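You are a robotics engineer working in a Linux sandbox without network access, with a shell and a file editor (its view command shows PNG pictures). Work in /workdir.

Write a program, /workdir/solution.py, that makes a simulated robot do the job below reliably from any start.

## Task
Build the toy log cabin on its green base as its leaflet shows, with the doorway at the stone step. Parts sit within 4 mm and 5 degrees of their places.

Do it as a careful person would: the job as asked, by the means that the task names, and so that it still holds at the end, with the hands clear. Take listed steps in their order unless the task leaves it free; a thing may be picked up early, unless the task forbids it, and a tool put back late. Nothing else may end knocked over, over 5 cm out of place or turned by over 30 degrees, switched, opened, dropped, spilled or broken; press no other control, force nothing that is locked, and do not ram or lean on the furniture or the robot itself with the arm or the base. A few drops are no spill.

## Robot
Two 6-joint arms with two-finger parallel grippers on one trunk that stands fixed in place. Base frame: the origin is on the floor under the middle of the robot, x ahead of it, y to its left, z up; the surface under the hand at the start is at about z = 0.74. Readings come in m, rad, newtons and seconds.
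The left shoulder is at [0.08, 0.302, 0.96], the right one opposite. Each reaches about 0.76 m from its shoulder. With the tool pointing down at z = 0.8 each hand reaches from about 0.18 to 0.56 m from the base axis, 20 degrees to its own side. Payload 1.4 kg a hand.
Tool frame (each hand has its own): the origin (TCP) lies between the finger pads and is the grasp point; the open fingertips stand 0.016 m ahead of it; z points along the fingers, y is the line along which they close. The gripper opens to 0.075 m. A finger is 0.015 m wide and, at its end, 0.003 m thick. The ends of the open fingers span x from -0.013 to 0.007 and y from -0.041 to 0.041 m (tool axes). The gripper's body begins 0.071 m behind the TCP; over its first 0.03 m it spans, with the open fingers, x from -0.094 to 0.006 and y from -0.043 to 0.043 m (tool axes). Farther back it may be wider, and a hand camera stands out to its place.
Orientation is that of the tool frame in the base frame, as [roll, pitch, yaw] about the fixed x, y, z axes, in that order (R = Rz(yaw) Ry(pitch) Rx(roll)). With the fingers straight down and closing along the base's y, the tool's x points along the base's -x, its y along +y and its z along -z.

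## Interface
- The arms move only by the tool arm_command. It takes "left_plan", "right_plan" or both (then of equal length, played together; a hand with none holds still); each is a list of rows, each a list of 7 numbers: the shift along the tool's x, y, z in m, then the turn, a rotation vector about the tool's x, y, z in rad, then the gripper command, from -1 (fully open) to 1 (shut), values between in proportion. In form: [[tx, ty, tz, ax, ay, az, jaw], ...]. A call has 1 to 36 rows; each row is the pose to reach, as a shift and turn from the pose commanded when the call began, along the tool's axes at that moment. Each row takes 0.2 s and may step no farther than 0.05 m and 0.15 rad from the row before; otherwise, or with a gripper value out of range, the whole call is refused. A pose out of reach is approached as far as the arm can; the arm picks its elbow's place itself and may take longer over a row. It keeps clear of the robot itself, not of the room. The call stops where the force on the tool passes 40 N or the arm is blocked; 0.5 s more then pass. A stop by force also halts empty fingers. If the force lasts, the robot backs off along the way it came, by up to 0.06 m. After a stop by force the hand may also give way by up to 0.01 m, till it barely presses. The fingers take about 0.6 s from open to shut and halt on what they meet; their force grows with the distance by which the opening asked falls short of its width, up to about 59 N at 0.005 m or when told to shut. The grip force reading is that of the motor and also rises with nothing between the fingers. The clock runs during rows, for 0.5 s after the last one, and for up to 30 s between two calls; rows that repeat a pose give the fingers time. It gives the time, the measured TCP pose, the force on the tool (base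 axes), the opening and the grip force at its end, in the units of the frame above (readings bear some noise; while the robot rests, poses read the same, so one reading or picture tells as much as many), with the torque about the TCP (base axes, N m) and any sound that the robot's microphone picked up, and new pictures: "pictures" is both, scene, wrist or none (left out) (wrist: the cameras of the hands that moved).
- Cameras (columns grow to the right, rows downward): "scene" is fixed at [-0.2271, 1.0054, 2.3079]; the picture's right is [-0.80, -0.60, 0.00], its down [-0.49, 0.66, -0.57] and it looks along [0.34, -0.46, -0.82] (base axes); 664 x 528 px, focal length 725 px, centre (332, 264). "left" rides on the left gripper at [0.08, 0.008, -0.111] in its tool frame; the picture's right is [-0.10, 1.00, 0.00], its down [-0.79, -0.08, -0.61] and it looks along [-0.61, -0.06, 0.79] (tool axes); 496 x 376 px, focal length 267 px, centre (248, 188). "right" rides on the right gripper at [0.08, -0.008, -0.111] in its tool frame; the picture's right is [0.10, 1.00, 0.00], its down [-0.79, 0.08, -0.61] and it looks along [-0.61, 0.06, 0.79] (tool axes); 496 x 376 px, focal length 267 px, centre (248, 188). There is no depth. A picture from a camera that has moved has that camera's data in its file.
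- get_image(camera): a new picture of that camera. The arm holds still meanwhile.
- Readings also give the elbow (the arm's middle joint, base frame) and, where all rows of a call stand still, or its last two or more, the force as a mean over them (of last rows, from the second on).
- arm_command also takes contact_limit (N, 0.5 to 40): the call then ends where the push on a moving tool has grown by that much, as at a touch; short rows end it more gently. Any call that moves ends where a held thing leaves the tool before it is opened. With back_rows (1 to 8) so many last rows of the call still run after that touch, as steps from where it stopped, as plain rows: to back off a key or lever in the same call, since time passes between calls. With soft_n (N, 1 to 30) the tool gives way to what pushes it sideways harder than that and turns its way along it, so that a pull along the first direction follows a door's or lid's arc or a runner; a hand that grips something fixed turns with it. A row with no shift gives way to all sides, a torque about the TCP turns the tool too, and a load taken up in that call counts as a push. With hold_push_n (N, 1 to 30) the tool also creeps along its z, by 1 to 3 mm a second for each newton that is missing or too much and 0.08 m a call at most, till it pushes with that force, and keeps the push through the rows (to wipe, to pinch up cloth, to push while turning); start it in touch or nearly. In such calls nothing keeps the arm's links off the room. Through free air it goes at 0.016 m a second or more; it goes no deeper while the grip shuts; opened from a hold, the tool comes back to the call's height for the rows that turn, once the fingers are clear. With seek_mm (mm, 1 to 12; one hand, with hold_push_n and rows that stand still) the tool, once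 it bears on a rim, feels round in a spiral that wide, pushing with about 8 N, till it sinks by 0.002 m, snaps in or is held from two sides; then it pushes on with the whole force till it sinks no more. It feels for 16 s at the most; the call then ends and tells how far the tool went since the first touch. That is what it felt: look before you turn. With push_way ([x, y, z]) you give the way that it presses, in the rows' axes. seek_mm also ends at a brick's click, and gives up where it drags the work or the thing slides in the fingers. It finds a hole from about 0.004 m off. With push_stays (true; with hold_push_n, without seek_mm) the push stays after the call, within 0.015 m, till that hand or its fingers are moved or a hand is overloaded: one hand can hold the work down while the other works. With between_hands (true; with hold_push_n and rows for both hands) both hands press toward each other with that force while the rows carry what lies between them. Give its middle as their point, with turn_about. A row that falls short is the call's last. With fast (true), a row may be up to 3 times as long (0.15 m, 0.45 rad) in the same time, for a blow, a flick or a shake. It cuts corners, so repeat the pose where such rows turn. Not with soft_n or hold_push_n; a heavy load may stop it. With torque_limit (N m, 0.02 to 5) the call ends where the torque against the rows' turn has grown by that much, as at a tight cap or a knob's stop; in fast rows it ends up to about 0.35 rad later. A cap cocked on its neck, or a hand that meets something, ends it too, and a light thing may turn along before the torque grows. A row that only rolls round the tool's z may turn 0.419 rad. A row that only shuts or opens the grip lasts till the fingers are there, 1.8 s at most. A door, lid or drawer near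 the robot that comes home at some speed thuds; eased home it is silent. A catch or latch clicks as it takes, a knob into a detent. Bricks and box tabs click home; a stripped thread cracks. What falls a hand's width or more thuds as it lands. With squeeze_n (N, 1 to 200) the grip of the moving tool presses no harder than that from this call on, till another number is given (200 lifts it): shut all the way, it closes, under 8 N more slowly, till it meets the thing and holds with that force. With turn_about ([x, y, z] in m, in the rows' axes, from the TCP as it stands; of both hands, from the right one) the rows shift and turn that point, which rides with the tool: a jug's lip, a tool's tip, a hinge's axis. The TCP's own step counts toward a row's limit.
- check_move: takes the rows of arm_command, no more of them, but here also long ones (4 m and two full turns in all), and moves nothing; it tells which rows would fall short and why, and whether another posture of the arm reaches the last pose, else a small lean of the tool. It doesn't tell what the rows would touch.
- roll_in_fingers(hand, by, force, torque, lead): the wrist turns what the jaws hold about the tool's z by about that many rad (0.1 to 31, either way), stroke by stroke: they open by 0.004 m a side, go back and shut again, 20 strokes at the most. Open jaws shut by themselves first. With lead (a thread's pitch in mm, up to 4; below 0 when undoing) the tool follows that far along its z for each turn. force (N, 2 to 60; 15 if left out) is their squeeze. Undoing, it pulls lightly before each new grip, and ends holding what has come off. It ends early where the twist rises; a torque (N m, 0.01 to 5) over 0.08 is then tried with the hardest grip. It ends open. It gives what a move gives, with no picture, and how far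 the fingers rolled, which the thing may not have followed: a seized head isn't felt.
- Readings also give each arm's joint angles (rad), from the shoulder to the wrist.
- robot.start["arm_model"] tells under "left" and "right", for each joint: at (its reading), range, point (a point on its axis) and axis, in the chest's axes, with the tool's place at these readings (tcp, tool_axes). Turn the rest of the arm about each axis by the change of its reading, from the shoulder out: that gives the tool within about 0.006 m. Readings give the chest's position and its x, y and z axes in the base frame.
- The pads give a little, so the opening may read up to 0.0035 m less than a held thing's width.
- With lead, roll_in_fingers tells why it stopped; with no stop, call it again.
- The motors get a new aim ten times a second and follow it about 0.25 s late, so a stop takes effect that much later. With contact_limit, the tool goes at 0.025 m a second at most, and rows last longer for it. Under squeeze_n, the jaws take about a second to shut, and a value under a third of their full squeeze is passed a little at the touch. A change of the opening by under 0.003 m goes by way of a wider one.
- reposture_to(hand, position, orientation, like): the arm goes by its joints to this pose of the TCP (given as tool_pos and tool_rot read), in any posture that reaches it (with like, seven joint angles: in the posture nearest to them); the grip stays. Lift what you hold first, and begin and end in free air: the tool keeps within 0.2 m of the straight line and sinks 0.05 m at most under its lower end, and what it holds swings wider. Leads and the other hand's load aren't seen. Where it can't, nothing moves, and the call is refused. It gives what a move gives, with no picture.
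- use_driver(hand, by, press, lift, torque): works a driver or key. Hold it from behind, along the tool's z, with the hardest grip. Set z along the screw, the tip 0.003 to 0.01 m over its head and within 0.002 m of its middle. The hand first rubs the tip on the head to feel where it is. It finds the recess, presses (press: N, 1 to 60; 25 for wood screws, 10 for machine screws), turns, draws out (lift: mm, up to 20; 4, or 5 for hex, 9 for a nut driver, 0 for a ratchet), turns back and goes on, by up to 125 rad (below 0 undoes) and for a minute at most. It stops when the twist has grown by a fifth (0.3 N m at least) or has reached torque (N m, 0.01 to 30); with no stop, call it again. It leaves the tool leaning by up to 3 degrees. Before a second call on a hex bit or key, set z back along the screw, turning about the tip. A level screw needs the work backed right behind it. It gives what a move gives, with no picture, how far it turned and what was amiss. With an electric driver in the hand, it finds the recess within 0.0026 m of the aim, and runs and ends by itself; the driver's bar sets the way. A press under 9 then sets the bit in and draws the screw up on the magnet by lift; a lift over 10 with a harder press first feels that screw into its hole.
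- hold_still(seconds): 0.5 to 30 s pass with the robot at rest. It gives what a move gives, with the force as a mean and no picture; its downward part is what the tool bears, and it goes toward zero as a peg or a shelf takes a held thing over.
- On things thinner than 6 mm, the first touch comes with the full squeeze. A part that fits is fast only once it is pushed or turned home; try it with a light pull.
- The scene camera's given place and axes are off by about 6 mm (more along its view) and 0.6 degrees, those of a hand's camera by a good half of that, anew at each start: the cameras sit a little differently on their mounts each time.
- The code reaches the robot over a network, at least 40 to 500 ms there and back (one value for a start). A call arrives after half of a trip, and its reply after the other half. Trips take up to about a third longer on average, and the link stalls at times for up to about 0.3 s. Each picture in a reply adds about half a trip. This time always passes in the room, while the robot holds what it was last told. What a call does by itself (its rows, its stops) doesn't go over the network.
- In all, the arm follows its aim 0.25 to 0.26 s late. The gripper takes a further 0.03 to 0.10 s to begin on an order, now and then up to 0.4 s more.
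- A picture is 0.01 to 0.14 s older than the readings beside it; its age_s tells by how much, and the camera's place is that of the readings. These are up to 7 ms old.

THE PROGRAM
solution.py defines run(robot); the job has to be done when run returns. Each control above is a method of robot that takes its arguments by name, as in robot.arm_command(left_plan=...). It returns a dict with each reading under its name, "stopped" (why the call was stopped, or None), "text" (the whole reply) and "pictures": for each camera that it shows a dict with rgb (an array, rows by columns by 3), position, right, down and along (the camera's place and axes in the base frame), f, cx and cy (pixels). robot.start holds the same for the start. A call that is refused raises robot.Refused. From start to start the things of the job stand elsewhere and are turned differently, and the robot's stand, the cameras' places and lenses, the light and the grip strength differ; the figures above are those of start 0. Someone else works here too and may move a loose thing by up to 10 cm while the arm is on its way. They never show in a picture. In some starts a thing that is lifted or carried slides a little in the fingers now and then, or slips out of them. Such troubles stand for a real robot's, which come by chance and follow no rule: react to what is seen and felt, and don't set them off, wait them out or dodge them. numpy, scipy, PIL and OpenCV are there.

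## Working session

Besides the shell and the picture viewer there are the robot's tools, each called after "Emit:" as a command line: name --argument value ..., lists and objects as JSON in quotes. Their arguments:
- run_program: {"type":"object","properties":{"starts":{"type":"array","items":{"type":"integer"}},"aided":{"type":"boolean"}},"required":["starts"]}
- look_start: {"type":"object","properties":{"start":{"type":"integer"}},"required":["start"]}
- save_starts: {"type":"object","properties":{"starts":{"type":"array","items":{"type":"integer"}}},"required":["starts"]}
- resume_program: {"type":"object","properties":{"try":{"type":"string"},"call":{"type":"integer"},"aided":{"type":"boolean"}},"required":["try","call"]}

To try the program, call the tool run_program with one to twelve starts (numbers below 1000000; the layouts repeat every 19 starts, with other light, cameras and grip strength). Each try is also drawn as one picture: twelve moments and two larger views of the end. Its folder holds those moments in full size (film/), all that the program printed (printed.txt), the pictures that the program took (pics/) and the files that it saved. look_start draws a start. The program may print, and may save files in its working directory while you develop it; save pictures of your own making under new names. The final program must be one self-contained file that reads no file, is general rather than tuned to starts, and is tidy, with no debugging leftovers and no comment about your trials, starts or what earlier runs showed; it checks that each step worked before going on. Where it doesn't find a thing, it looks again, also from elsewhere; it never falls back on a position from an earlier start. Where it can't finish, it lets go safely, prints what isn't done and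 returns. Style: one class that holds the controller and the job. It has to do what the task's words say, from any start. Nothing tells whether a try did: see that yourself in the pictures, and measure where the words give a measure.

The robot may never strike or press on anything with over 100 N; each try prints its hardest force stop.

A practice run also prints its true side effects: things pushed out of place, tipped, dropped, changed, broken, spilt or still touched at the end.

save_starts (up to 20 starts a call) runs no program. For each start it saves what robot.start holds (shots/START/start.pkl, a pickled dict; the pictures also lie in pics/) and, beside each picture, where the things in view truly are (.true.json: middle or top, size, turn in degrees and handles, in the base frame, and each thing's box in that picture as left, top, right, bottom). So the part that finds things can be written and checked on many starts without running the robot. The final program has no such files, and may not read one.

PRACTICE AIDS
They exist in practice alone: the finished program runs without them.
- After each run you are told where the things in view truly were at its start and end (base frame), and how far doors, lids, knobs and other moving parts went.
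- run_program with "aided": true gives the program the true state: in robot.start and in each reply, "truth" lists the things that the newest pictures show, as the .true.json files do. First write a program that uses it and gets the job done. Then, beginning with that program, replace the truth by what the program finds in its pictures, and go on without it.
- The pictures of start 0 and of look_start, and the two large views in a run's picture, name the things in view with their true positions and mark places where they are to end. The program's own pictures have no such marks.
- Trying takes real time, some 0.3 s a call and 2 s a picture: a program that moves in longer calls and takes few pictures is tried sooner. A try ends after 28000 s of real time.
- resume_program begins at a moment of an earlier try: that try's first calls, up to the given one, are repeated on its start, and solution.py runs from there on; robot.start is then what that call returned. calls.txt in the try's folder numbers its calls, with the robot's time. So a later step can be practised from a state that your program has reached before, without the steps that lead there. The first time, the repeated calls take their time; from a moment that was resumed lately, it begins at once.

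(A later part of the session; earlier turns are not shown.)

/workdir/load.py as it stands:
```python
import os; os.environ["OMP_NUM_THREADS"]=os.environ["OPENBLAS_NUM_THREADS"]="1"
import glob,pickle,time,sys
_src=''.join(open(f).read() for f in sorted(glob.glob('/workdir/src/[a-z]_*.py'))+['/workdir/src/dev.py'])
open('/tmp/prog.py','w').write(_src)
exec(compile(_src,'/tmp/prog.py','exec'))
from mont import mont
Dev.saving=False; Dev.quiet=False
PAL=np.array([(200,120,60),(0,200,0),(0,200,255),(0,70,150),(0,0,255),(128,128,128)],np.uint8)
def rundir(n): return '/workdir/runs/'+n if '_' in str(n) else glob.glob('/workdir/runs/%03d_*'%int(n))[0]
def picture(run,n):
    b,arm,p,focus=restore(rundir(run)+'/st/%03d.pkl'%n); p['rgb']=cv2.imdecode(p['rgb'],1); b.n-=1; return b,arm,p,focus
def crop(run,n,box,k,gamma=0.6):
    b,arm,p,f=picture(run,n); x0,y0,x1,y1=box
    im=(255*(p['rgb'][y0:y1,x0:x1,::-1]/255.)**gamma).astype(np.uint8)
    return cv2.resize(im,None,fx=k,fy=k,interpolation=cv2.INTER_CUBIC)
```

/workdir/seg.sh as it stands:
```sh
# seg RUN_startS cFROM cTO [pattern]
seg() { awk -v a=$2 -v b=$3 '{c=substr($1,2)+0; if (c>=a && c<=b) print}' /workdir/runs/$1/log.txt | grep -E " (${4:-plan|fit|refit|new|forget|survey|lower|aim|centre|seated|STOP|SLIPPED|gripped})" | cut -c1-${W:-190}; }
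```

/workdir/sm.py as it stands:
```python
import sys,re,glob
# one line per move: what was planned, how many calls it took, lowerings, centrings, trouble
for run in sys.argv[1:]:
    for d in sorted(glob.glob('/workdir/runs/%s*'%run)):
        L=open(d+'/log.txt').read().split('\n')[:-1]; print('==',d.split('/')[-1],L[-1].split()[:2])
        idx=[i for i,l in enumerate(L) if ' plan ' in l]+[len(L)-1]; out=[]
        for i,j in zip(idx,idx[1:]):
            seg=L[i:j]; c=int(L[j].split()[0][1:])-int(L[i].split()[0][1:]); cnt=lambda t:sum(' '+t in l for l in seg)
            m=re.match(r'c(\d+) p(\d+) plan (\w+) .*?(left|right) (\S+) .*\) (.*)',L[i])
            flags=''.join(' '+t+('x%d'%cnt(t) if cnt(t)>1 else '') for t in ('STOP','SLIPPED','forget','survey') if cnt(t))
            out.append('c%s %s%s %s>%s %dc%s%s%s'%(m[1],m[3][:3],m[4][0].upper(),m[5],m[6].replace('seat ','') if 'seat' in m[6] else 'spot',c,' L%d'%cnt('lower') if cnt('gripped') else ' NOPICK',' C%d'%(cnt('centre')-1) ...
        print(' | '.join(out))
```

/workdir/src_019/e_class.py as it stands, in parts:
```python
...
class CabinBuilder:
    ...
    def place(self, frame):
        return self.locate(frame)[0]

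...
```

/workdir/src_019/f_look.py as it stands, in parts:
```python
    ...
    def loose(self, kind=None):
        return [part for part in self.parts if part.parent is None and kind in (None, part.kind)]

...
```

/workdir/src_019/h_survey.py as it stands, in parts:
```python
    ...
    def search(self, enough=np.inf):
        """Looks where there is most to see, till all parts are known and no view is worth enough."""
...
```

Emit:
run_program --starts '[57,58,59,60,61,62,63,64,65,68,69,71]'

```text
start 57: the program ran to its end; ended at 2971 s after 700 calls; force stops 0; side effects: none; picture: runs/019_start57/film.png
truly, at the start (base frame, m): cabin base middle [0.345, 0.111, 0.756], turned 86.0 degrees; short log middle [0.348, 0.514, 0.75], turned -112.0 degrees; short log middle [0.283, 0.512, 0.75], turned -173.0 degrees; long log middle [0.301, 0.356, 0.75], turned -87.0 degrees; medium log middle [0.315, -0.046, 0.75], turned -6.0 degrees; medium log middle [0.338, -0.116, 0.75], turned 2.0 degrees; short log middle [0.406, 0.543, 0.75], turned -103.0 degrees; short log middle [0.488, 0.508, 0.75], turned -114.0 degrees; long log middle [0.351, 0.351, 0.75], turned -91.0 degrees; medium log middle [0.358, -0.158, 0.75], turned -1.0 degrees; medium log middle [0.301, -0.239, 0.75], turned 9.0 degrees; long log middle [0.403, 0.346, 0.75], turned -95.0 degrees; long log middle [0.501, 0.353, 0.75], turned -102.0 degrees; gable middle [0.349, -0.294, 0.765], turned -98.0 degrees; roof panel middle [0.57, -0.181, 0.749], turned -129.0 degrees; gable middle [0.333, -0.392, 0.765], turned 68.0 degrees
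truly, at the end (base frame, m): cabin base middle [0.345, 0.111, 0.756], turned 86.0 degrees; short log middle [0.371, 0.053, 0.772], turned -91.0 degrees; short log middle [0.379, 0.163, 0.772], turned 86.0 degrees; long log middle [0.301, 0.356, 0.75], turned -87.0 degrees; medium log middle [0.331, 0.056, 0.782], turned -4.0 degrees; medium log middle [0.338, 0.165, 0.782], turned -4.0 degrees; short log middle [0.414, 0.075, 0.772], turned 176.0 degrees; short log middle [0.378, 0.163, 0.792], turned -94.0 degrees; long log middle [0.456, 0.017, 0.768], turned -180.0 degrees; medium log middle [0.358, -0.158, 0.75], turned -1.0 degrees; medium log middle [0.301, -0.239, 0.75], turned 9.0 degrees; long log middle [0.295, 0.114, 0.772], turned 86.0 degrees; long log middle [0.354, -0.041, 0.75], turned -180.0 degrees; gable middle [0.349, -0.294, 0.765], turned -98.0 degrees; roof panel middle [0.57, -0.181, 0.749], turned -129.0 degrees; gable middle [0.333, -0.392, 0.765], turned 68.0 degrees
Not finished: a short log could not be seated. Not in place: short log, long log, medium log, medium log, long log, long log, gable, gable, ridge beam, roof panel, roof panel, chimney
pictures 431 calls 700 clock 2971.1 real 4475 parts 17

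start 58: the program ran to its end; ended at 1464 s after 465 calls; force stops 0; side effects: none; picture: runs/019_start58/film.png
truly, at the start (base frame, m): cabin base middle [0.422, -0.024, 0.756], turned 161.0 degrees; short log middle [0.337, 0.472, 0.75], turned -150.0 degrees; short log middle [0.419, 0.469, 0.75], turned -144.0 degrees; long log middle [0.325, 0.287, 0.75], turned -108.0 degrees; medium log middle [0.379, -0.196, 0.75], turned -12.0 degrees; medium log middle [0.372, -0.264, 0.75], turned 5.0 degrees; short log middle [0.531, 0.359, 0.75], turned -179.0 degrees; short log middle [0.586, 0.47, 0.75], turned -140.0 degrees; long log middle [0.396, 0.2, 0.75], turned -92.0 degrees; medium log middle [0.396, -0.314, 0.75], turned 2.0 degrees; medium log middle [0.432, -0.363, 0.75], turned -5.0 degrees; long log middle [0.452, 0.2, 0.75], turned -89.0 degrees; long log middle [0.543, 0.215, 0.75], turned -83.0 degrees; gable middle [0.524, -0.495, 0.765], turned -105.0 degrees; roof panel middle [0.562, -0.256, 0.749], turned -91.0 degrees; gable middle [0.382, -0.517, 0.765], turned 32.0 degrees
truly, at the end (base frame, m): cabin base middle [0.422, -0.024, 0.756], turned 161.0 degrees; short log middle [0.484, -0.013, 0.772], turned -18.0 degrees; long log middle [0.432, 0.004, 0.811], turned 161.0 degrees; medium log middle [0.367, -0.016, 0.802], turned 71.0 degrees; medium log middle [0.471, -0.051, 0.782], turned 72.0 degrees; short log middle [0.379, 0.022, 0.772], turned -19.0 degrees; short log middle [0.38, 0.022, 0.792], turned 161.0 degrees; long log middle [0.407, -0.072, 0.811], turned -19.0 degrees; medium log middle [0.367, -0.017, 0.782], turned 71.0 degrees; medium log middle [0.471, -0.051, 0.802], turned 71.0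 degrees; long log middle [0.406, -0.071, 0.772], turned 161.0 degrees; long log middle [0.406, -0.071, 0.792], turned -18.0 degrees; gable middle [0.368, -0.016, 0.837], turned -19.0 degrees; roof panel middle [0.432, 0.002, 0.847], turned -19.0 degrees; gable middle [0.471, -0.053, 0.837], turned 161.0 degrees; roof panel middle [0.406, -0.071, 0.847], turned -19.0 degrees
pictures 206 calls 465 clock 1464.3 real 3291 parts 18

start 59: the program ran to its end; ended at 1222 s after 452 calls; force stops 0; side effects: none; picture: runs/019_start59/film.png
truly, at the start (base frame, m): cabin base middle [0.465, 0.015, 0.756], turned -90.0 degrees; short log middle [0.341, 0.412, 0.75], turned 56.0 degrees; short log middle [0.399, 0.526, 0.75], turned 36.0 degrees; long log middle [0.335, 0.243, 0.75], turned 86.0 degrees; medium log middle [0.386, -0.145, 0.75], turned 10.0 degrees; medium log middle [0.37, -0.213, 0.75], turned 3.0 degrees; short log middle [0.431, 0.385, 0.75], turned 27.0 degrees; short log middle [0.643, 0.354, 0.75], turned -170.0 degrees; long log middle [0.398, 0.248, 0.75], turned -87.0 degrees; medium log middle [0.366, -0.261, 0.75], turned 5.0 degrees; medium log middle [0.383, -0.312, 0.75], turned -1.0 degrees; long log middle [0.456, 0.239, 0.75], turned -86.0 degrees; long log middle [0.546, 0.278, 0.75], turned -89.0 degrees; gable middle [0.465, -0.372, 0.765], turned -82.0 degrees; roof panel middle [0.521, -0.206, 0.749], turned -103.0 degrees; gable middle [0.612, -0.434, 0.765], turned -96.0 degrees
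truly, at the end (base frame, m): cabin base middle [0.465, 0.015, 0.756], turned -90.0 degrees; short log middle [0.434, -0.04, 0.772], turned 90.0 degrees; short log middle [0.434, 0.069, 0.792], turned -90.0 degrees; long log middle [0.514, 0.014, 0.792], turned -90.0 degrees; medium log middle [0.474, -0.04, 0.782], turned -1.0 degrees; medium log middle [0.475, 0.069, 0.782], turned 0.0 degrees; short log middle [0.434, 0.07, 0.772], turned -91.0 degrees; short log middle [0.434, -0.04, 0.792], turned 90.0 degrees; long log middle [0.514, 0.015, 0.811], turned -90.0 degrees; medium log middle [0.474, -0.04, 0.802], turned 0.0 degrees; long log middle [0.434, 0.015, 0.811], turned -90.0 degrees; long log middle [0.514, 0.014, 0.772], turned -90.0 degrees; gable middle [0.475, 0.069, 0.837], turned -90.0 degrees; roof panel middle [0.514, 0.015, 0.847], turned -90.0 degrees; gable middle [0.475, -0.042, 0.837], turned -90.0 degrees; roof panel middle [0.436, 0.013, 0.847], turned 90.0 degrees
pictures 191 calls 452 clock 1221.5 real 2861 parts 18

start 60: the program ran to its end; ended at 2493 s after 928 calls; force stops 0; side effects: none; picture: runs/019_start60/film.png
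truly, at the start (base frame, m): cabin base middle [0.447, -0.019, 0.756], turned -97.0 degrees; short log middle [0.384, 0.445, 0.75], turned 72.0 degrees; short log middle [0.315, 0.369, 0.75], turned -63.0 degrees; long log middle [0.342, 0.229, 0.75], turned -89.0 degrees; medium log middle [0.401, -0.197, 0.75], turned 6.0 degrees; medium log middle [0.365, -0.256, 0.75], turned 4.0 degrees; short log middle [0.579, 0.448, 0.75], turned 108.0 degrees; short log middle [0.603, 0.345, 0.75], turned 134.0 degrees; long log middle [0.395, 0.216, 0.75], turned -98.0 degrees; medium log middle [0.415, -0.31, 0.75], turned 8.0 degrees; medium log middle [0.385, -0.367, 0.75], turned 10.0 degrees; long log middle [0.451, 0.241, 0.75], turned -83.0 degrees; long log middle [0.566, 0.257, 0.75], turned -26.0 degrees; gable middle [0.371, -0.432, 0.765], turned -78.0 degrees; roof panel middle [0.63, -0.432, 0.749], turned -71.0 degrees; gable middle [0.354, -0.55, 0.765], turned 26.0 degrees
truly, at the end (base frame, m): cabin base middle [0.448, -0.019, 0.756], turned -97.0 degrees; short log middle [0.425, 0.04, 0.772], turned 83.0 degrees; short log middle [0.411, -0.07, 0.772], turned -97.0 degrees; long log middle [0.419, -0.017, 0.811], turned 83.0 degrees; medium log middle [0.464, 0.034, 0.782], turned -7.0 degrees; medium log middle [0.452, -0.076, 0.802], turned -7.0 degrees; short log middle [0.424, 0.039, 0.792], turned 83.0 degrees; short log middle [0.412, -0.07, 0.792], turned 83.0 degrees; long log middle [0.498, -0.025, 0.772], turned -97.0 degrees; medium log middle [0.452, -0.075, 0.782], turned -7.0 degrees; medium log middle [0.464, 0.034, 0.802], turned -7.0 degrees; long log middle [0.497, -0.025, 0.792], turned -97.0 degrees; long log middle [0.498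, -0.026, 0.811], turned -97.0 degrees; gable middle [0.465, 0.033, 0.837], turned -97.0 degrees; roof panel middle [0.497, -0.027, 0.847], turned -97.0 degrees; gable middle [0.451, -0.077, 0.837], turned 83.0 degrees
pictures 333 calls 928 clock 2492.5 real 4668 parts 18

start 61: the program ran to its end; ended at 1553 s after 550 calls; force stops 0; side effects: none; picture: runs/019_start61/film.png
truly, at the start (base frame, m): cabin base middle [0.473, -0.102, 0.756], turned -83.0 degrees; short log middle [0.408, 0.301, 0.75], turned -138.0 degrees; short log middle [0.416, 0.414, 0.75], turned 112.0 degrees; long log middle [0.327, 0.195, 0.75], turned -92.0 degrees; medium log middle [0.39, -0.251, 0.75], turned 3.0 degrees; medium log middle [0.402, -0.315, 0.75], turned -2.0 degrees; short log middle [0.48, 0.271, 0.75], turned 116.0 degrees; short log middle [0.642, 0.341, 0.75], turned 100.0 degrees; long log middle [0.4, 0.129, 0.75], turned -80.0 degrees; medium log middle [0.396, -0.364, 0.75], turned -4.0 degrees; medium log middle [0.388, -0.41, 0.75], turned -3.0 degrees; long log middle [0.469, 0.121, 0.75], turned -96.0 degrees; long log middle [0.558, 0.167, 0.75], turned 89.0 degrees; gable middle [0.376, -0.47, 0.765], turned 83.0 degrees; roof panel middle [0.535, -0.325, 0.749], turned -87.0 degrees; gable middle [0.447, -0.575, 0.765], turned -109.0 degrees
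truly, at the end (base frame, m): cabin base middle [0.473, -0.102, 0.756], turned -83.0 degrees; short log middle [0.45, -0.159, 0.772], turned 96.0 degrees; short log middle [0.449, -0.159, 0.792], turned -83.0 degrees; medium log middle [0.476, -0.046, 0.802], turned 6.0 degrees; medium log middle [0.489, -0.155, 0.782], turned 6.0 degrees; short log middle [0.437, -0.051, 0.772], turned 97.0 degrees; short log middle [0.436, -0.051, 0.792], turned 97.0 degrees; medium log middle [0.476, -0.046, 0.782], turned 7.0 degrees; medium log middle [0.489, -0.155, 0.802], turned 6.0 degrees; long log middle [0.443, -0.105, 0.811], turned 97.0 degrees; gable middle [0.489, -0.155, 0.837], turned 97.0 degrees; roof panel middle [0.52, -0.096, 0.847], turned -83.0 degrees; gable middle [0.475, -0.046, 0.837], turned -83.0 degrees; roof panel middle [0.444, -0.106, 0.847], turned -83.0 degrees; ridge beam middle [0.481, -0.101, 0.864], turned 97.0 degrees; chimney middle [0.482, -0.1, 0.885], turned -83.0 degrees
pictures 237 calls 550 clock 1553.0 real 3283 parts 18

start 62: the program ran to its end; ended at 1268 s after 425 calls; force stops 0; side effects: none; picture: runs/019_start62/film.png
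truly, at the start (base frame, m): cabin base middle [0.399, 0.023, 0.756], turned -84.0 degrees; short log middle [0.3, 0.503, 0.75], turned -159.0 degrees; short log middle [0.422, 0.373, 0.75], turned -147.0 degrees; long log middle [0.29, 0.27, 0.75], turned -81.0 degrees; medium log middle [0.321, -0.14, 0.75], turned 8.0 degrees; medium log middle [0.332, -0.214, 0.75], turned 0.0 degrees; short log middle [0.341, 0.442, 0.75], turned -34.0 degrees; short log middle [0.526, 0.42, 0.75], turned -63.0 degrees; long log middle [0.345, 0.273, 0.75], turned -93.0 degrees; medium log middle [0.334, -0.264, 0.75], turned 4.0 degrees; medium log middle [0.322, -0.316, 0.75], turned -3.0 degrees; long log middle [0.504, 0.276, 0.75], turned -92.0 degrees; long log middle [0.421, 0.241, 0.75], turned -80.0 degrees; gable middle [0.388, -0.359, 0.765], turned 89.0 degrees; roof panel middle [0.465, -0.224, 0.749], turned -84.0 degrees; gable middle [0.308, -0.479, 0.765], turned -33.0 degrees
truly, at the end (base frame, m): cabin base middle [0.399, 0.023, 0.756], turned -84.0 degrees; short log middle [0.374, -0.034, 0.772], turned -84.0 degrees; long log middle [0.448, 0.029, 0.812], turned 96.0 degrees; medium log middle [0.415, -0.031, 0.782], turned 6.0 degrees; medium log middle [0.414, -0.031, 0.802], turned 6.0 degrees; short log middle [0.364, 0.075, 0.772], turned -85.0 degrees; short log middle [0.364, 0.076, 0.792], turned -85.0 degrees; long log middle [0.449, 0.028, 0.792], turned 96.0 degrees; medium log middle [0.404, 0.079, 0.782], turned 5.0 degrees; medium log middle [0.403, 0.079, 0.802], turned 6.0 degrees; long log middle [0.449, 0.028, 0.772], turned 95.0 degrees; long log middle [0.369, 0.02, 0.812], turned 96.0 degrees; gable middle [0.415, -0.03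, 0.837], turned 95.0 degrees; roof panel middle [0.465, -0.224, 0.749], turned -84.0 degrees; gable middle [0.318, -0.38, 0.749], turned 161.0 degrees; roof panel middle [0.565, -0.22, 0.749], turned -89.0 degrees
Not finished: a gable could not be seated. Not in place: gable, ridge beam, roof panel, roof panel, chimney
pictures 238 calls 425 clock 1267.7 real 2697 parts 17

start 63: the program ran to its end; ended at 1869 s after 653 calls; force stops 0; side effects: none; picture: runs/019_start63/film.png
truly, at the start (base frame, m): cabin base middle [0.514, -0.03, 0.756], turned 106.0 degrees; short log middle [0.398, 0.397, 0.75], turned 64.0 degrees; short log middle [0.362, 0.293, 0.75], turned -71.0 degrees; long log middle [0.335, 0.068, 0.75], turned -93.0 degrees; medium log middle [0.439, -0.196, 0.75], turned -3.0 degrees; medium log middle [0.433, -0.258, 0.75], turned 0.0 degrees; short log middle [0.463, 0.392, 0.75], turned -61.0 degrees; short log middle [0.624, 0.402, 0.75], turned -79.0 degrees; long log middle [0.416, 0.202, 0.75], turned 95.0 degrees; medium log middle [0.402, -0.296, 0.75], turned 1.0 degrees; medium log middle [0.426, -0.378, 0.75], turned 10.0 degrees; long log middle [0.483, 0.199, 0.75], turned -87.0 degrees; long log middle [0.567, 0.238, 0.75], turned -100.0 degrees; gable middle [0.459, -0.55, 0.765], turned -58.0 degrees; roof panel middle [0.562, -0.292, 0.749], turned -93.0 degrees; gable middle [0.531, -0.465, 0.765], turned -86.0 degrees
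truly, at the end (base frame, m): cabin base middle [0.514, -0.03, 0.756], turned 106.0 degrees; short log middle [0.556, -0.075, 0.792], turned -74.0 degrees; long log middle [0.465, -0.044, 0.772], turned -74.0 degrees; medium log middle [0.518, -0.086, 0.782], turned 16.0 degrees; short log middle [0.557, -0.075, 0.772], turned -74.0 degrees; long log middle [0.464, -0.044, 0.792], turned 106.0 degrees; medium log middle [0.517, -0.086, 0.802], turned 16.0 degrees; medium log middle [0.488, 0.02, 0.782], turned 16.0 degrees; long log middle [0.54, -0.022, 0.811], turned -74.0 degrees; long log middle [0.463, -0.043, 0.811], turned 106.0 degrees; gable middle [0.487, 0.019, 0.837], turned -74.0 degrees; roof panel middle [0.465, -0.045, 0.847], turned -74.0 degrees; gable middle [0.518, -0.087, 0.837], turned -74.0 degrees; roof panel middle [0.54, -0.023, 0.847], turned 106.0 degrees; ridge beam middle [0.503, -0.034, 0.864], turned 106.0 degrees; chimney middle [0.503, -0.034, 0.885], turned -165.0 degrees
pictures 240 calls 653 clock 1868.6 real 3718 parts 18

start 64: the program ran to its end; ended at 2333 s after 957 calls; force stops 0; side effects: none; picture: runs/019_start64/film.png
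truly, at the start (base frame, m): cabin base middle [0.413, 0.0, 0.756], turned 90.0 degrees; short log middle [0.353, 0.501, 0.75], turned 136.0 degrees; short log middle [0.393, 0.419, 0.75], turned -115.0 degrees; long log middle [0.345, 0.276, 0.75], turned 92.0 degrees; medium log middle [0.436, -0.165, 0.75], turned -1.0 degrees; medium log middle [0.382, -0.214, 0.75], turned 3.0 degrees; short log middle [0.564, 0.394, 0.75], turned 161.0 degrees; short log middle [0.578, 0.501, 0.75], turned -139.0 degrees; long log middle [0.403, 0.222, 0.75], turned -84.0 degrees; medium log middle [0.374, -0.26, 0.75], turned -177.0 degrees; medium log middle [0.413, -0.319, 0.75], turned 9.0 degrees; long log middle [0.557, 0.241, 0.75], turned -82.0 degrees; long log middle [0.452, 0.282, 0.75], turned -87.0 degrees; gable middle [0.621, -0.341, 0.765], turned -91.0 degrees; roof panel middle [0.57, -0.225, 0.749], turned 81.0 degrees; gable middle [0.453, -0.383, 0.765], turned 92.0 degrees
truly, at the end (base frame, m): cabin base middle [0.413, 0.0, 0.756], turned 90.0 degrees; short log middle [0.443, 0.055, 0.772], turned 90.0 degrees; short log middle [0.443, -0.055, 0.772], turned -90.0 degrees; long log middle [0.364, 0.0, 0.792], turned -90.0 degrees; medium log middle [0.403, -0.055, 0.782], turned 0.0 degrees; medium log middle [0.404, 0.055, 0.782], turned 0.0 degrees; short log middle [0.445, 0.055, 0.792], turned 90.0 degrees; short log middle [0.444, -0.055, 0.792], turned 90.0 degrees; long log middle [0.365, 0.0, 0.811], turned 90.0 degrees; medium log middle [0.404, -0.055, 0.802], turned 180.0 degrees; medium log middle [0.405, 0.055, 0.802], turned 0.0 degrees; long log middle [0.445, 0.001, 0.811], turned 90.0 degrees; long log middle [0.363, 0.0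, 0.772], turned 90.0 degrees; gable middle [0.405, -0.053, 0.837], turned -90.0 degrees; roof panel middle [0.444, 0.001, 0.847], turned 90.0 degrees; gable middle [0.406, 0.057, 0.837], turned 90.0 degrees
pictures 361 calls 957 clock 2332.8 real 4929 parts 18

start 65: the program ran to its end; ended at 1143 s after 445 calls; force stops 0; side effects: none; picture: runs/019_start65/film.png
truly, at the start (base frame, m): cabin base middle [0.282, -0.017, 0.756], turned -95.0 degrees; short log middle [0.243, 0.325, 0.75], turned 27.0 degrees; long log middle [0.18, 0.199, 0.75], turned -77.0 degrees; medium log middle [0.211, -0.18, 0.75], turned 0.0 degrees; medium log middle [0.208, -0.251, 0.75], turned -17.0 degrees; short log middle [0.264, 0.424, 0.75], turned -95.0 degrees; short log middle [0.329, 0.334, 0.75], turned 9.0 degrees; long log middle [0.242, 0.201, 0.75], turned -94.0 degrees; medium log middle [0.258, -0.318, 0.75], turned 3.0 degrees; medium log middle [0.232, -0.393, 0.75], turned -3.0 degrees; long log middle [0.315, 0.204, 0.75], turned -92.0 degrees; long log middle [0.425, 0.211, 0.75], turned -103.0 degrees; gable middle [0.392, -0.422, 0.765], turned 38.0 degrees; roof panel middle [0.467, -0.208, 0.749], turned 2.0 degrees; gable middle [0.299, -0.531, 0.765], turned -86.0 degrees; roof panel middle [0.514, -0.046, 0.749], turned 95.0 degrees
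truly, at the end (base frame, m): cabin base middle [0.282, -0.017, 0.756], turned -95.0 degrees; medium log middle [0.285, -0.072, 0.782], turned -6.0 degrees; short log middle [0.246, -0.068, 0.772], turned -96.0 degrees; long log middle [0.331, -0.022, 0.792], turned 84.0 degrees; medium log middle [0.286, -0.073, 0.802], turned -6.0 degrees; long log middle [0.331, -0.021, 0.772], turned 85.0 degrees; long log middle [0.33, -0.021, 0.811], turned 85.0 degrees; gable middle [0.295, 0.038, 0.837], turned 85.0 degrees; roof panel middle [0.329, -0.02, 0.847], turned -95.0 degrees; gable middle [0.285, -0.072, 0.837], turned -95.0 degrees; roof panel middle [0.251, -0.013, 0.847], turned 85.0 degrees; ridge beam middle [0.29, -0.017, 0.864], turned -96.0 degrees; chimney middle [0.29, -0.017, 0.885], turned -96.0 degrees
pictures 196 calls 445 clock 1143.2 real 2749 parts 18

start 68: the program ran to its end; ended at 1599 s after 567 calls; force stops 0; side effects: none; picture: runs/019_start68/film.png
truly, at the start (base frame, m): cabin base middle [0.49, 0.066, 0.756], turned -71.0 degrees; short log middle [0.334, 0.489, 0.75], turned 129.0 degrees; short log middle [0.458, 0.463, 0.75], turned 95.0 degrees; long log middle [0.301, 0.218, 0.75], turned -93.0 degrees; medium log middle [0.423, -0.102, 0.75], turned -3.0 degrees; medium log middle [0.381, -0.165, 0.75], turned 2.0 degrees; short log middle [0.424, 0.531, 0.75], turned -158.0 degrees; short log middle [0.518, 0.455, 0.75], turned 138.0 degrees; long log middle [0.358, 0.324, 0.75], turned -90.0 degrees; medium log middle [0.377, -0.212, 0.75], turned 1.0 degrees; medium log middle [0.38, -0.274, 0.75], turned -5.0 degrees; long log middle [0.434, 0.322, 0.75], turned -78.0 degrees; long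 log middle [0.507, 0.298, 0.75], turned 81.0 degrees; gable middle [0.348, -0.342, 0.765], turned 112.0 degrees; roof panel middle [0.513, -0.219, 0.749], turned -98.0 degrees; gable middle [0.642, -0.405, 0.765], turned -99.0 degrees
truly, at the end (base frame, m): cabin base middle [0.49, 0.066, 0.756], turned -71.0 degrees; short log middle [0.444, 0.108, 0.772], turned 107.0 degrees; short log middle [0.479, 0.004, 0.772], turned 109.0 degrees; long log middle [0.537, 0.082, 0.772], turned 109.0 degrees; medium log middle [0.482, 0.121, 0.782], turned 18.0 degrees; medium log middle [0.517, 0.017, 0.782], turned 19.0 degrees; short log middle [0.444, 0.108, 0.792], turned 109.0 degrees; short log middle [0.48, 0.004, 0.792], turned 109.0 degrees; long log middle [0.462, 0.056, 0.811], turned 109.0 degrees; medium log middle [0.518, 0.017, 0.802], turned 19.0 degrees; medium log middle [0.482, 0.121, 0.802], turned 19.0 degrees; long log middle [0.538, 0.082, 0.792], turned 109.0 degrees; long log middle [0.538, 0.081, 0.811], turned -71.0 degrees; gable middle [0.518, 0.016, 0.837], turned 109.0 degrees; roof panel middle [0.536, 0.081, 0.847], turned -71.0 degrees; gable middle [0.482, 0.12, 0.837], turned -71.0 degrees
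pictures 217 calls 567 clock 1599.0 real 3351 parts 18

start 69: the program ran to its end; ended at 1205 s after 475 calls; force stops 0; side effects: none; picture: runs/019_start69/film.png
truly, at the start (base frame, m): cabin base middle [0.434, 0.026, 0.756], turned 84.0 degrees; short log middle [0.328, 0.475, 0.75], turned -141.0 degrees; short log middle [0.371, 0.402, 0.75], turned -174.0 degrees; long log middle [0.311, 0.298, 0.75], turned 93.0 degrees; medium log middle [0.364, -0.141, 0.75], turned 11.0 degrees; medium log middle [0.437, -0.208, 0.75], turned -8.0 degrees; short log middle [0.443, 0.394, 0.75], turned -32.0 degrees; short log middle [0.598, 0.378, 0.75], turned -105.0 degrees; long log middle [0.412, 0.247, 0.75], turned -89.0 degrees; medium log middle [0.406, -0.259, 0.75], turned 3.0 degrees; medium log middle [0.381, -0.31, 0.75], turned -3.0 degrees; long log middle [0.455, 0.266, 0.75], turned -89.0 degrees; long log middle [0.625, 0.22, 0.75], turned -80.0 degrees; gable middle [0.414, -0.365, 0.765], turned -95.0 degrees; roof panel middle [0.617, -0.082, 0.749], turned -69.0 degrees; roof panel middle [0.636, -0.289, 0.749], turned 166.0 degrees
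truly, at the end (base frame, m): cabin base middle [0.434, 0.026, 0.756], turned 84.0 degrees; short log middle [0.469, 0.077, 0.792], turned 84.0 degrees; medium log middle [0.43, 0.082, 0.782], turned -6.0 degrees; medium log middle [0.429, 0.081, 0.802], turned -6.0 degrees; short log middle [0.457, -0.032, 0.772], turned -96.0 degrees; short log middle [0.456, -0.032, 0.792], turned -96.0 degrees; long log middle [0.462, 0.022, 0.811], turned 83.0 degrees; medium log middle [0.417, -0.027, 0.782], turned -6.0 degrees; medium log middle [0.416, -0.028, 0.802], turned -6.0 degrees; long log middle [0.383, 0.031, 0.772], turned 84.0 degrees; gable middle [0.429, 0.081, 0.837], turned -97.0 degrees; roof panel middle [0.462, 0.024, 0.847], turned -97.0 degrees; gable middle [0.416, -0.029, 0.837], turned 83.0 degrees; roof panel middle [0.385, 0.032, 0.847], turned -97.0 degrees; ridge beam middle [0.423, 0.026, 0.864], turned -97.0 degrees; chimney middle [0.423, 0.026, 0.885], turned -98.0 degrees
pictures 191 calls 475 clock 1204.9 real 2825 parts 18

start 71: the program ran to its end; ended at 1438 s after 450 calls; force stops 0; side effects: none; picture: runs/019_start71/film.png
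truly, at the start (base frame, m): cabin base middle [0.41, 0.111, 0.756], turned 17.0 degrees; short log middle [0.275, 0.544, 0.75], turned -58.0 degrees; short log middle [0.454, 0.588, 0.75], turned 164.0 degrees; long log middle [0.277, 0.346, 0.75], turned 74.0 degrees; medium log middle [0.31, -0.06, 0.75], turned -1.0 degrees; medium log middle [0.339, -0.109, 0.75], turned -3.0 degrees; short log middle [0.339, 0.543, 0.75], turned -75.0 degrees; short log middle [0.619, 0.497, 0.75], turned -64.0 degrees; long log middle [0.349, 0.39, 0.75], turned -81.0 degrees; medium log middle [0.352, -0.161, 0.75], turned 5.0 degrees; medium log middle [0.305, -0.237, 0.75], turned 21.0 degrees; long log middle [0.402, 0.35, 0.75], turned -89.0 degrees; long log middle [0.486, 0.427, 0.75], turned 76.0 degrees; gable middle [0.597, -0.347, 0.765], turned -70.0 degrees; roof panel middle [0.471, -0.161, 0.749], turned -91.0 degrees; gable middle [0.337, -0.366, 0.765], turned 170.0 degrees
truly, at the end (base frame, m): cabin base middle [0.41, 0.111, 0.756], turned 17.0 degrees; long log middle [0.396, 0.159, 0.792], turned 17.0 degrees; medium log middle [0.355, 0.105, 0.782], turned -73.0 degrees; medium log middle [0.46, 0.137, 0.782], turned -73.0 degrees; long log middle [0.395, 0.159, 0.772], turned 17.0 degrees; gable middle [0.356, 0.103, 0.837], turned 18.0 degrees; roof panel middle [0.42, 0.082, 0.847], turned 17.0 degrees; gable middle [0.462, 0.135, 0.837], turned 17.0 degrees; roof panel middle [0.396, 0.156, 0.847], turned 17.0 degrees; ridge beam middle [0.408, 0.12, 0.864], turned 17.0 degrees; chimney middle [0.408, 0.12, 0.885], turned -72.0 degrees
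pictures 204 calls 450 clock 1437.4 real 3299 parts 18
```

```bash
cd /workdir; python3 sm.py 019 | python3 -c "
import sys,re
for l in sys.stdin:
    if l.startswith('=='): print(l.strip()); continue
    print(' | '.join(x for x in l.strip().split(' | ') if not re.search(r'\dc L1( C\d)?$',x) or 'spot' in x or 'roo' in x)[:2600])"
```

```text
== 019_start57 ['c700', 'p431']
c107 shoL 0.0>5 1c NOPICK | c108 shoL 0.0>5 17c L1 C1 forget | c125 shoL 1.9>6 51c L1 C1 forgetx2 surveyx25 | c176 shoL 0.0>6 23c NOPICK forget surveyx12 | c199 shoL 0.0>6 6c NOPICK | c205 shoR 0.0>6 23c NOPICK forgetx2 surveyx16 | c228 shoR 0.0>6 2c NOPICK | c230 shoL 0.3>6 9c NOPICK | c239 shoR 0.0>6 40c NOPICK forgetx2 surveyx29 | c279 shoL 0.3>6 47c NOPICK forgetx2 surveyx30 | c326 shoR 0.3>6 40c NOPICK forget surveyx25 | c366 shoL 1.0>6 24c L0 forgetx4 surveyx12 | c390 shoL 4.3>6 51c L1 forgetx5 surveyx25 | c441 lonL 0.0>7 71c L5 forget survey | c512 shoL 3.3>spot 33c L1 forgetx4 surveyx17 | c545 shoR 3.3>spot 43c L0 forgetx7 surveyx30 | c588 medL 0.0>4 55c L1 forgetx9 surveyx30 | c643 shoL 0.0>5 57c L1 C2 forgetx8 surveyx30
== 019_start58 ['c465', 'p206']
c30 lonL 0.3>1 21c L2 | c68 medR 0.0>3 18c NOPICK forget surveyx12 | c234 lonL 0.3>11 29c L2 C1 | c304 ridL 5.3>14 40c L2 | c344 rooR 1.6>15 23c L1 C2 | c367 rooR 7.4>16 17c L1 | c384 rooR 2.0>16 24c L1 C2 | c408 chiL 13.3>spot 15c L1 | c423 chiL 0.3>17 42c L3
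== 019_start59 ['c452', 'p191']
c42 shoL 0.4>2 23c L2 C1 | c122 shoL 1.0>6 32c L3 C1 | c200 medR 0.0>9 40c L2 C2 | c240 lonL 0.9>10 2c NOPICK | c259 lonL 0.0>11 1c NOPICK | c319 ridL 7.8>14 28c L2 C2 | c347 rooR 6.7>15 30c L1 C1 | c377 rooR 1.0>16 6c L0 | c383 rooR 1.5>16 24c L1 C2 | c407 chiL 1.0>17 45c L2 C1
== 019_start60 ['c928', 'p333']
c156 shoL 0.8>7 6c NOPICK | c254 gabR 0.6>12 67c L1 C2 surveyx31 | c341 ridL 12.2>spot 16c L1 | c357 ridR 0.2>14 98c L4 | c455 ridL 1.0>14 88c L3 | c543 ridR 2.2>14 45c L2 | c588 ridR 4.2>14 108c L5 | c696 ridL 3.0>14 107c L4 | c803 ridL 5.0>14 38c L2 | c841 rooR 3.7>15 24c L1 C2 | c865 rooR 0.8>16 17c L1 C1 | c882 chiL 0.8>17 46c L2
== 019_start61 ['c550', 'p237']
c40 shoL 4.9>1 27c L2 | c160 shoL 4.9>6 31c L2 | c254 lonR 1.0>10 34c L1 C1 forget surveyx11 | c359 ridL 8.4>spot 14c L1 | c373 ridR 0.1>14 49c L2 C1 | c422 rooR 2.3>15 21c L1 | c443 rooR 7.1>spot 14c L1 | c457 rooR 0.0>16 66c L1 C1 surveyx35 | c523 chiR 1.0>17 27c L2 C1
== 019_start62 ['c425', 'p238']
c51 shoL 0.2>2 24c L2 | c75 medL 0.0>3 23c L1 C1 forget survey | c163 medR 0.0>8 28c L2 | c191 medR 0.8>9 47c L3 C2 | c317 gabR 0.3>13 108c L0 STOP SLIPPED forget surveyx90
== 019_start63 ['c653', 'p240']
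c30 shoL 5.1>0 34c L2 | c132 shoL 5.3>5 31c L2 C2 | c279 gabR 0.0>12 97c L4 | c407 gabR 3.0>13 36c L2 C2 | c443 ridR 15.0>spot 14c L1 | c457 ridR 0.9>14 34c L2 C1 | c491 rooR 5.5>15 42c L1 forget surveyx2 | c533 rooR 7.3>15 39c L1 C2 | c572 rooR 0.0>16 23c L1 C2 | c595 chiL 1.9>17 58c L3 C2
== 019_start64 ['c957', 'p361']
c16 shoL 0.2>0 20c L1 forget survey | c87 medR 0.0>4 42c L5 | c152 shoL 0.3>5 25c L2 C1 | c222 medR 0.0>9 23c L1 C2 forget survey | c330 ridL 5.3>14 127c L9 | c457 ridL 0.0>14 87c L4 | c544 gabL 0.0>12 40c L2 C2 | c584 gabR 0.0>13 41c L2 | c625 ridR 1.6>14 114c L10 | c739 ridR 2.0>14 41c L2 | c780 ridL 3.6>14 33c L3 C1 | c813 rooR 2.2>15 66c L5 C2 | c879 rooL 8.8>spot 12c L1 | c891 rooL 0.0>16 28c L1 C2 | c919 chiL 1.6>17 38c L2 C2
== 019_start65 ['c445', 'p196']
c148 shoL 7.1>spot 13c L1 | c213 lonL 0.0>10 3c NOPICK forget survey | c237 lonL 15.1>spot 12c L1 | c299 ridL 0.0>14 38c L3 C1 | c337 rooR 0.3>15 31c L2 C1 | c368 rooR 1.0>16 37c L2 C2 | c405 chiL 0.0>17 40c L2 C1
== 019_start68 ['c567', 'p217']
c18 lonL 0.4>0 2c NOPICK forget survey | c68 medR 0.4>3 71c L4 | c160 lonL 0.3>5 34c L3 | c208 shoL 0.0>7 44c L4 C2 | c349 gabR 2.4>13 44c L2 | c393 ridL 1.5>14 35c L2 | c428 rooR 7.4>spot 16c L1 | c444 rooL 4.1>15 25c L1 C1 | c469 rooR 6.5>16 27c L1 C2 | c496 chiL 16.4>spot 6c L0 | c502 chiL 18.3>spot 13c L1 | c515 chiL 0.3>17 52c L2
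== 019_start69 ['c475', 'p191']
c25 shoL 0.2>0 18c L2 | c43 shoL 0.4>1 27c L2 C1 | c252 gabR 1.8>13 30c L2 | c282 ridL 13.6>spot 14c L1 | c296 ridL 0.0>14 68c L4 C2 | c364 rooR 3.8>15 59c L2 | c423 rooR 5.8>16 26c L1 C1 | c449 chiL 0.3>17 26c L2
== 019_start71 ['c450', 'p204']
c107 lonL 0.0>6 17c L1 C1 forget survey | c124 shoL 2.5>7 22c L1 C2 forget survey | c210 gabR 3.5>spot 12c L1 | c265 ridL 0.7>14 38c L3 | c303 ridL 0.0>14 54c L4 C2 | c357 rooR 0.0>15 21c L1 C2 | c378 rooR 6.3>spot 12c L1 | c390 rooL 0.2>16 17c L1 | c407 chiL 0.0>17 43c L2 C2
```

```bash
cd /workdir; . ./seg.sh; W=210 seg 019_start57 106 126 | head -60
```

```text
c106 p58 fit han:0.78 bas:0.29 med:0.87 med:0.97 lon:1.0 med:0.95 sho:0.9 sho:0.6 lon:0.45
c106 p58 seated medium log [ 0.1  0.1 -0.2 -0.6  0.1 -0.1] [-0.045, -0.213] 0.87
c106 p58 seated medium log [-0.2  0.5 -0.1 -0.   0.   0.1] [-0.039, -0.064] 0.95
c107 p59 fit han:0.79 bas:0.75 med:0.9 lon:0.94 roo:1.0 med:0.98 sho:0.95 sho:0.99 lon:0.81
c107 p59 seated medium log [-0.1  0.1  0.1 -0.5 -0.2  0. ] [0.066, 0.282] 0.9
c107 p59 seated medium log [-0.1  0.3 -0.2  1.1 -0.   0.1] [-0.165, -0.094] 0.98
c107 p59 plan short log left 0.0 [0.403, 0.545] (0, 0, 90, 0, 0, 0) seat 5
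c108 p60 fit han:0.69 sho:0.08/0.99 sho:0.95 lon:0.93
c108 p60 refit short log 0.49 26.0 0.0 [-16.1 -89.   -0.    0.1  -0.   -5.3]
c108 p60 refit short log 0.08 0.0 26.0 [0. 0. 0. 0. 0. 0.]
c108 p60 refit short log 0.08 0.0 26.0 [-5.  0.  0.  0.  0.  0.]
c108 p60 refit short log 0.08 0.0 26.0 [5. 0. 0. 0. 0. 0.]
c108 p60 plan short log left 0.0 [0.486, 0.509] (0, 0, 90, 10, 0, 0) seat 5
c109 p61 fit han:0.66 sho:0.98 sho:1.0 lon:0.88 chi:1.0/0.08
c111 p62 fit han:0.52 sho:0.99 sho:0.65 lon:0.88 chi:0.99/0.05
c114 p62 gripped 53.3 of 54.0
c115 p63 fit han:0.77 sho:0.97 sho:0.1/0.96 lon:0.94 chi:0.87/0.07
c115 p63 forget short log
c116 p64 fit han:0.83 bas:0.25 med:1.0 lon:0.96 roo:0.9 med:0.99 sho:0.94 sho:0.99 sho:0.99 lon:0.93 sho:1.0 lon:0.93
c119 p65 fit han:0.83 bas:0.17 med:0.99 lon:1.0 roo:0.83 med:0.97 sho:0.76 sho:0.99 sho:0.61 lon:0.94 sho:1.0 lon:1.0
c119 p65 refit short log 0.63 82.0 87.0 [-0.  -0.1 -0.2  1.6  0.1 -0.2]
c119 p65 refit short log 0.79 86.0 87.0 [-0.1  0.7  0.6  2.1  0.2 -0.2]
c119 p65 refit short log 0.86 79.0 86.0 [-0.2  1.2  1.2  2.   0.1 -0.2]
c121 p66 fit han:0.82 bas:0.16 med:0.53 lon:1.0 roo:0.87 med:0.96/0.05 sho:0.85 sho:0.98 sho:0.85 lon:0.94 sho:1.0 lon:0.88
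c121 p66 lower [0.049, 0.912] [ 0.6  1.9  0.1  3.4 -1.3 -0.1] 0.85
c121 p66 centre [-0.6 -1.9 -0.  -0.   0.   0.1]
c123 p67 fit han:0.77 bas:0.15 med:1.0 lon:1.0 roo:0.79 med:0.95 sho:0.85 sho:0.98 sho:0.76 lon:0.94 sho:1.0 lon:1.0
c123 p67 centre [-0.1 -0.2 -0.  -0.   0.   0.1]
c125 p68 fit han:0.72 bas:0.24 med:0.99 lon:0.0 roo:0.95 med:0.97 sho:0.91 sho:0.99 sho:0.65 lon:0.93 rid:1.0 sho:1.0 lon:1.0
c125 p68 refit short log 0.65 81.0 80.0 [-0.   0.3  0.5 -0.5 -0.3  0.3]
c125 p68 refit short log 0.65 78.0 80.0 [-0.1  0.3  0.5 -0.6  0.5 -0.3]
c125 p68 refit short log 0.26 63.0 80.0 [-4.2  0.1  0.2 -0.6  0.3 -0.1]
c125 p68 seated short log [ 0.1  0.4  0.3 -0.9  0.2  0. ] [0.3] 0.65
c125 p68 plan short log left 1.9 [0.348, 0.296] (20, 0, 0, 20, 0, 0) seat 6
c126 p69 fit han:0.74 lon:1.0 sho:0.91 lon:0.92 lon:0.96
```

View /workdir/runs/019_start57/film.png

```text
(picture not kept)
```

```bash
cd /workdir; cat > pl.py <<'EOF'
from load import *
# pl.py RUN pics... : the loose parts believed before each picture
for n in sys.argv[2:]:
    b=picture(sys.argv[1],int(n))[0]
    print(n,' '.join('%s(%.3f,%.3f,%d)%.2f'%(p.kind[:3],*b.place(p)[:2,3],np.degrees(np.arctan2(*b.place(p)[1::-1,0])),p.support) for p in b.loose() if p.kind.startswith(os.environ.get('K',''))or p.kind.endswith(os.environ.get('K','')))) 
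EOF
K=log python3 pl.py 019_start57 20 40 59 61 64 69; grep -n " new \|forget" runs/019_start57/log.txt | head -50 | cut -c1-80 | tr '\n' ';'
```

```text
20 med(0.335,-0.116,1)0.97 med(0.355,-0.158,0)0.99 lon(0.401,0.347,85)1.00 med(0.312,-0.046,173)0.98 med(0.298,-0.239,9)0.98 sho(0.281,0.514,6)0.98 sho(0.345,0.515,68)0.99 sho(0.404,0.545,77)0.97 sho(0.486,0.509,65)0.98 lon(0.499,0.354,78)0.99 med(0.349,0.367,89)0.82 sho(0.348,0.297,89)1.00 lon(0.299,0.357,93)0.97
40 med(0.334,-0.116,1)1.00 med(0.354,-0.158,0)1.00 med(0.311,-0.046,173)0.45 med(0.297,-0.240,9)0.99 sho(0.403,0.545,76)0.98 sho(0.485,0.510,65)0.98 lon(0.498,0.354,78)0.96 sho(0.347,0.297,89)0.87 lon(0.298,0.357,93)0.60 lon(0.348,0.352,89)0.89
59 med(0.354,-0.158,-1)0.97 med(0.296,-0.240,8)0.96 sho(0.403,0.545,76)0.98 sho(0.485,0.510,65)0.98 lon(0.498,0.354,78)0.45 sho(0.347,0.297,89)0.84 lon(0.298,0.357,93)0.90 lon(0.348,0.352,89)1.00
61 med(0.354,-0.158,-1)0.97 med(0.296,-0.240,8)0.96 sho(0.486,0.509,71)0.00 sho(0.485,0.509,65)0.95 lon(0.499,0.354,78)0.81 sho(0.348,0.297,89)0.84 lon(0.299,0.357,93)0.90 lon(0.348,0.352,89)0.93
64 med(0.354,-0.159,-1)0.97 med(0.296,-0.240,8)0.96 lon(0.499,0.354,78)0.94 sho(0.348,0.297,89)0.84 lon(0.299,0.356,93)0.90 lon(0.349,0.351,89)0.93
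69 med(0.354,-0.159,-1)0.97 med(0.296,-0.240,8)0.96 lon(0.499,0.354,78)0.93 sho(0.348,0.296,89)0.00 lon(0.299,0.356,93)0.90 lon(0.349,0.351,89)1.00
7:c2 p1 new medium log 1.01 0.99 0;8:c2 p1 new medium log 0.99 0.94 0;17:c4 p3 new long log 1.01 0.97 0;18:c4 p3 new roof panel 0.94 0.89 0;29:c7 p5 new medium log 1.01 0.97 0;40:c9 p7 new roof panel 1.0 0.92 0;41:c9 p7 new medium log 0.99 0.99 0;49:c11 p8 new medium log 0.98 0.83 0;50:c11 p8 new short log 0.99 1.0 0;51:c11 p8 new short log 1.01 0.99 0;52:c11 p8 new short log 0.99 0.99 0;53:c11 p8 new short log 0.99 1.0 0;59:c12 p9 new long log 0.98 0.99 1;60:c12 p9 new ridge beam 0.96 0.98 0;66:c13 p10 new medium log 1.0 0.68 0;67:c13 p10 new medium log 0.98 0.74 0;73:c14 p11 new medium log 1.0 0.72 0;74:c14 p11 new short log 1.01 0.82 0;82:c16 p12 new gable 0.92 1.0 0;88:c17 p13 new gable 1.0 0.97 0;96:c19 p14 new chimney 0.86 0.95 0;111:c23 p16 new long log 1.0 0.97 1;144:c30 p22 new long log 0.98 0.99 1;447:c115 p63 forget short log;504:c129 p70 forget long log;564:c142 p76 new short log 0.94 0.56 0;576:c143 p77 new medium log 0.98 0.5 0;588:c144 p78 new short log 0.95 0.64 0;601:c145 p79 new medium log 0.97 0.33 0;608:c146 p80 new short log 1.0 0.97 0;626:c150 p83 new short log 0.95 0.83 0;642:c153 p86 new long log 0.97 0.58 0;653:c155 p88 new long log 1.0 0.5 0;664:c157 p90 new medium log 0.96 0.75 0;672:c159 p91 forget medium log;678:c160 p92 new medium log 1.0 0.33 0;730:c172 p101 new short log 1.01 0.74 0;748:c176 p104 new long log 0.98 0.7 1;761:c177 p105 forget long log;787:c185 p107 new long log 0.96 0.52 0;800:c188 p109 new short log 0.93 0.73 1;832:c196 p114 new short log 1.0 0.86 1;861:c200 p118 new medium log 0.98 0.37 0;889:c207 p119 forget short log;895:c208 p120 new medium log 0.99 0.76 0;901:c209 p121 forget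 medium log;907:c210 p122 new long log 0.94 0.63 0;913:c211 p123 new long log 1.0 0.43 0;924:c213 p125 new medium log 1.0 0.78 0;956:c221 p130 new medium log 0.96 0.45 1;
```

```bash
cd /workdir; . ./seg.sh; W=200 seg 019_start57 125 180 "plan|fit|refit|new|forget|lower|aim|seated|STOP|SLIPPED|gripped" | head -50
```

```text
c125 p68 fit han:0.72 bas:0.24 med:0.99 lon:0.0 roo:0.95 med:0.97 sho:0.91 sho:0.99 sho:0.65 lon:0.93 rid:1.0 sho:1.0 lon:1.0
c125 p68 refit short log 0.65 81.0 80.0 [-0.   0.3  0.5 -0.5 -0.3  0.3]
c125 p68 refit short log 0.65 78.0 80.0 [-0.1  0.3  0.5 -0.6  0.5 -0.3]
c125 p68 refit short log 0.26 63.0 80.0 [-4.2  0.1  0.2 -0.6  0.3 -0.1]
c125 p68 seated short log [ 0.1  0.4  0.3 -0.9  0.2  0. ] [0.3] 0.65
c125 p68 plan short log left 1.9 [0.348, 0.296] (20, 0, 0, 20, 0, 0) seat 6
c126 p69 fit han:0.74 lon:1.0 sho:0.91 lon:0.92 lon:0.96
c128 p69 gripped 19.6 of 21.0
c129 p70 fit han:0.83 lon:0.89 sho:0.65 lon:0.9 lon:0.02/0.34
c129 p70 refit short log 0.39 55.0 105.0 [  0.4   0.2   3.1  -6.2 -12.3   0.4]
c129 p70 refit short log 0.66 112.0 105.0 [ 0.3  0.  -0.1  0.8 -0.3  0.3]
c129 p70 refit short log 0.65 104.0 105.0 [ 0.1  0.   0.1  0.5 -0.3  0.1]
c129 p70 forget long log
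c130 p71 fit han:0.78 bas:0.41 med:0.59 lon:1.0 med:0.44 roo:0.84 med:0.56 sho:0.95 sho:0.42
c130 p71 refit short log 0.22 50.0 126.0 [-12.    0.4  11.3   5.  -31.9   2.2]
c130 p71 refit short log 0.43 131.0 126.0 [-0.6  0.1  0.8  2.5 -0.2  0.1]
c130 p71 refit short log 0.42 128.0 126.0 [-0.5  0.1  0.5  2.4  0.1  0.1]
c130 p71 refit short log 0.2 78.0 126.0 [-2.7 -0.1 -2.1  1.  -1.  -0.1]
c130 p71 refit short log 0.28 59.0 126.0 [-2.6 -0.1 -9.8  2.8  0.1  0.1]
c130 p71 refit short log 0.23 60.0 126.0 [ -0.4  -0.1 -15.1   2.1  -2.8   0.3]
c130 p71 refit short log 0.2 29.0 126.0 [ -0.2  -0.3 -19.8  -2.2  -0.3   0.4]
c130 p71 refit short log 0.15 72.0 126.0 [-1.7  0.1  0.2  3.  -1.3  0.2]
c130 p71 refit short log 0.2 62.0 126.0 [ 5.4  0.  -0.1  2.  -1.8 -0.1]
c130 p71 refit short log 0.2 64.0 126.0 [ 2.1  0.2  2.   3.6 -3.5  0.2]
c130 p71 refit short log 0.21 101.0 126.0 [-15.   -0.1  -1.1   1.3   1.1   0.2]
c130 p71 refit short log 0.3 60.0 126.0 [16.   0.2  0.4  0.5 -1.   0.1]
c134 p72 fit han:0.77 bas:0.41 med:0.62 lon:1.0 med:0.28 roo:0.84 med:0.51 sho:0.96 sho:0.41
c136 p73 fit han:0.84 bas:0.45 med:0.58 lon:1.0 med:0.28 roo:0.84 med:0.57 sho:0.96 sho:0.41
c138 p74 fit han:0.72 bas:0.43 med:0.61 lon:1.0 med:0.27 roo:0.81 sho:0.96 sho:0.39
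c138 p74 lower [-0.16, 0.063] [-1.5 -1.3 -0.7 -1.4  0.4  0.5] 0.39
c140 p75 fit han:0.7 bas:0.47 med:0.56 lon:0.98 med:0.25 roo:0.82 sho:0.99 sho:0.4
c142 p76 fit han:0.78 bas:0.52 med:0.9 lon:1.0 med:0.42 roo:0.85 med:0.88 sho:0.99 sho:0.36 gab:0.89
c142 p76 refit short log 0.43 75.0 64.0 [29.2  1.2  0.7  0.6  0.4  7.6]
c142 p76 refit short log 0.35 73.0 64.0 [ 0.  -0.1  1.7  1.7 -0.7  1.1]
c142 p76 refit short log 0.25 59.0 64.0 [-5.2 -0.   2.9  0.8  0.4  0.8]
c142 p76 refit short log 0.4 84.0 64.0 [ 5.  -0.1  1.9  1.6  1.9  0.9]
c142 p76 refit short log 0.38 89.0 64.0 [0.5 0.2 6.4 1.7 3.7 0.9]
c142 p76 refit short log 0.22 63.0 64.0 [-12.4   0.4   1.2  -1.2  -4.2  -0.8]
c142 p76 refit short log 0.29 69.0 64.0 [13.  -0.1  0.3  2.3  5.   0.5]
c142 p76 new short log 0.94 0.56 0
c143 p77 fit han:0.8 bas:0.68 med:0.94 med:0.99 lon:0.2 roo:0.92 med:0.66 roo:0.94 sho:1.0 sho:0.79 sho:0.91 lon:0.95 rid:0.85 sho:0.39
c143 p77 refit short log 0.25 52.0 32.0 [  3.7   2.9   1.7  -0.4   0.5 -14.5]
c143 p77 refit short log 0.41 26.0 32.0 [ 0.2  0.3  0.2  0.   0.4 -0.3]
c143 p77 refit short log 0.43 36.0 32.0 [-2.1  1.1  0.6  1.   1.7 -1.4]
c143 p77 refit short log 0.24 23.0 32.0 [ 3.3  0.6  0.4  2.   2.1 -1.1]
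c143 p77 refit short log 0.45 33.0 32.0 [ 1.1 -0.8  4.7  1.5  3.1 -1.1]
c143 p77 refit short log 0.27 28.0 32.0 [-14.2   1.    2.7   0.4   0.9  -0.3]
c143 p77 refit short log 0.25 23.0 32.0 [14.9  0.4 -0.1  0.5  2.9 -1. ]
c143 p77 new medium log 0.98 0.5 0
c144 p78 fit han:0.67 bas:0.72 med:0.99 lon:1.0 roo:0.98 med:0.92 roo:0.92 med:1.0 sho:0.92 sho:0.42
```

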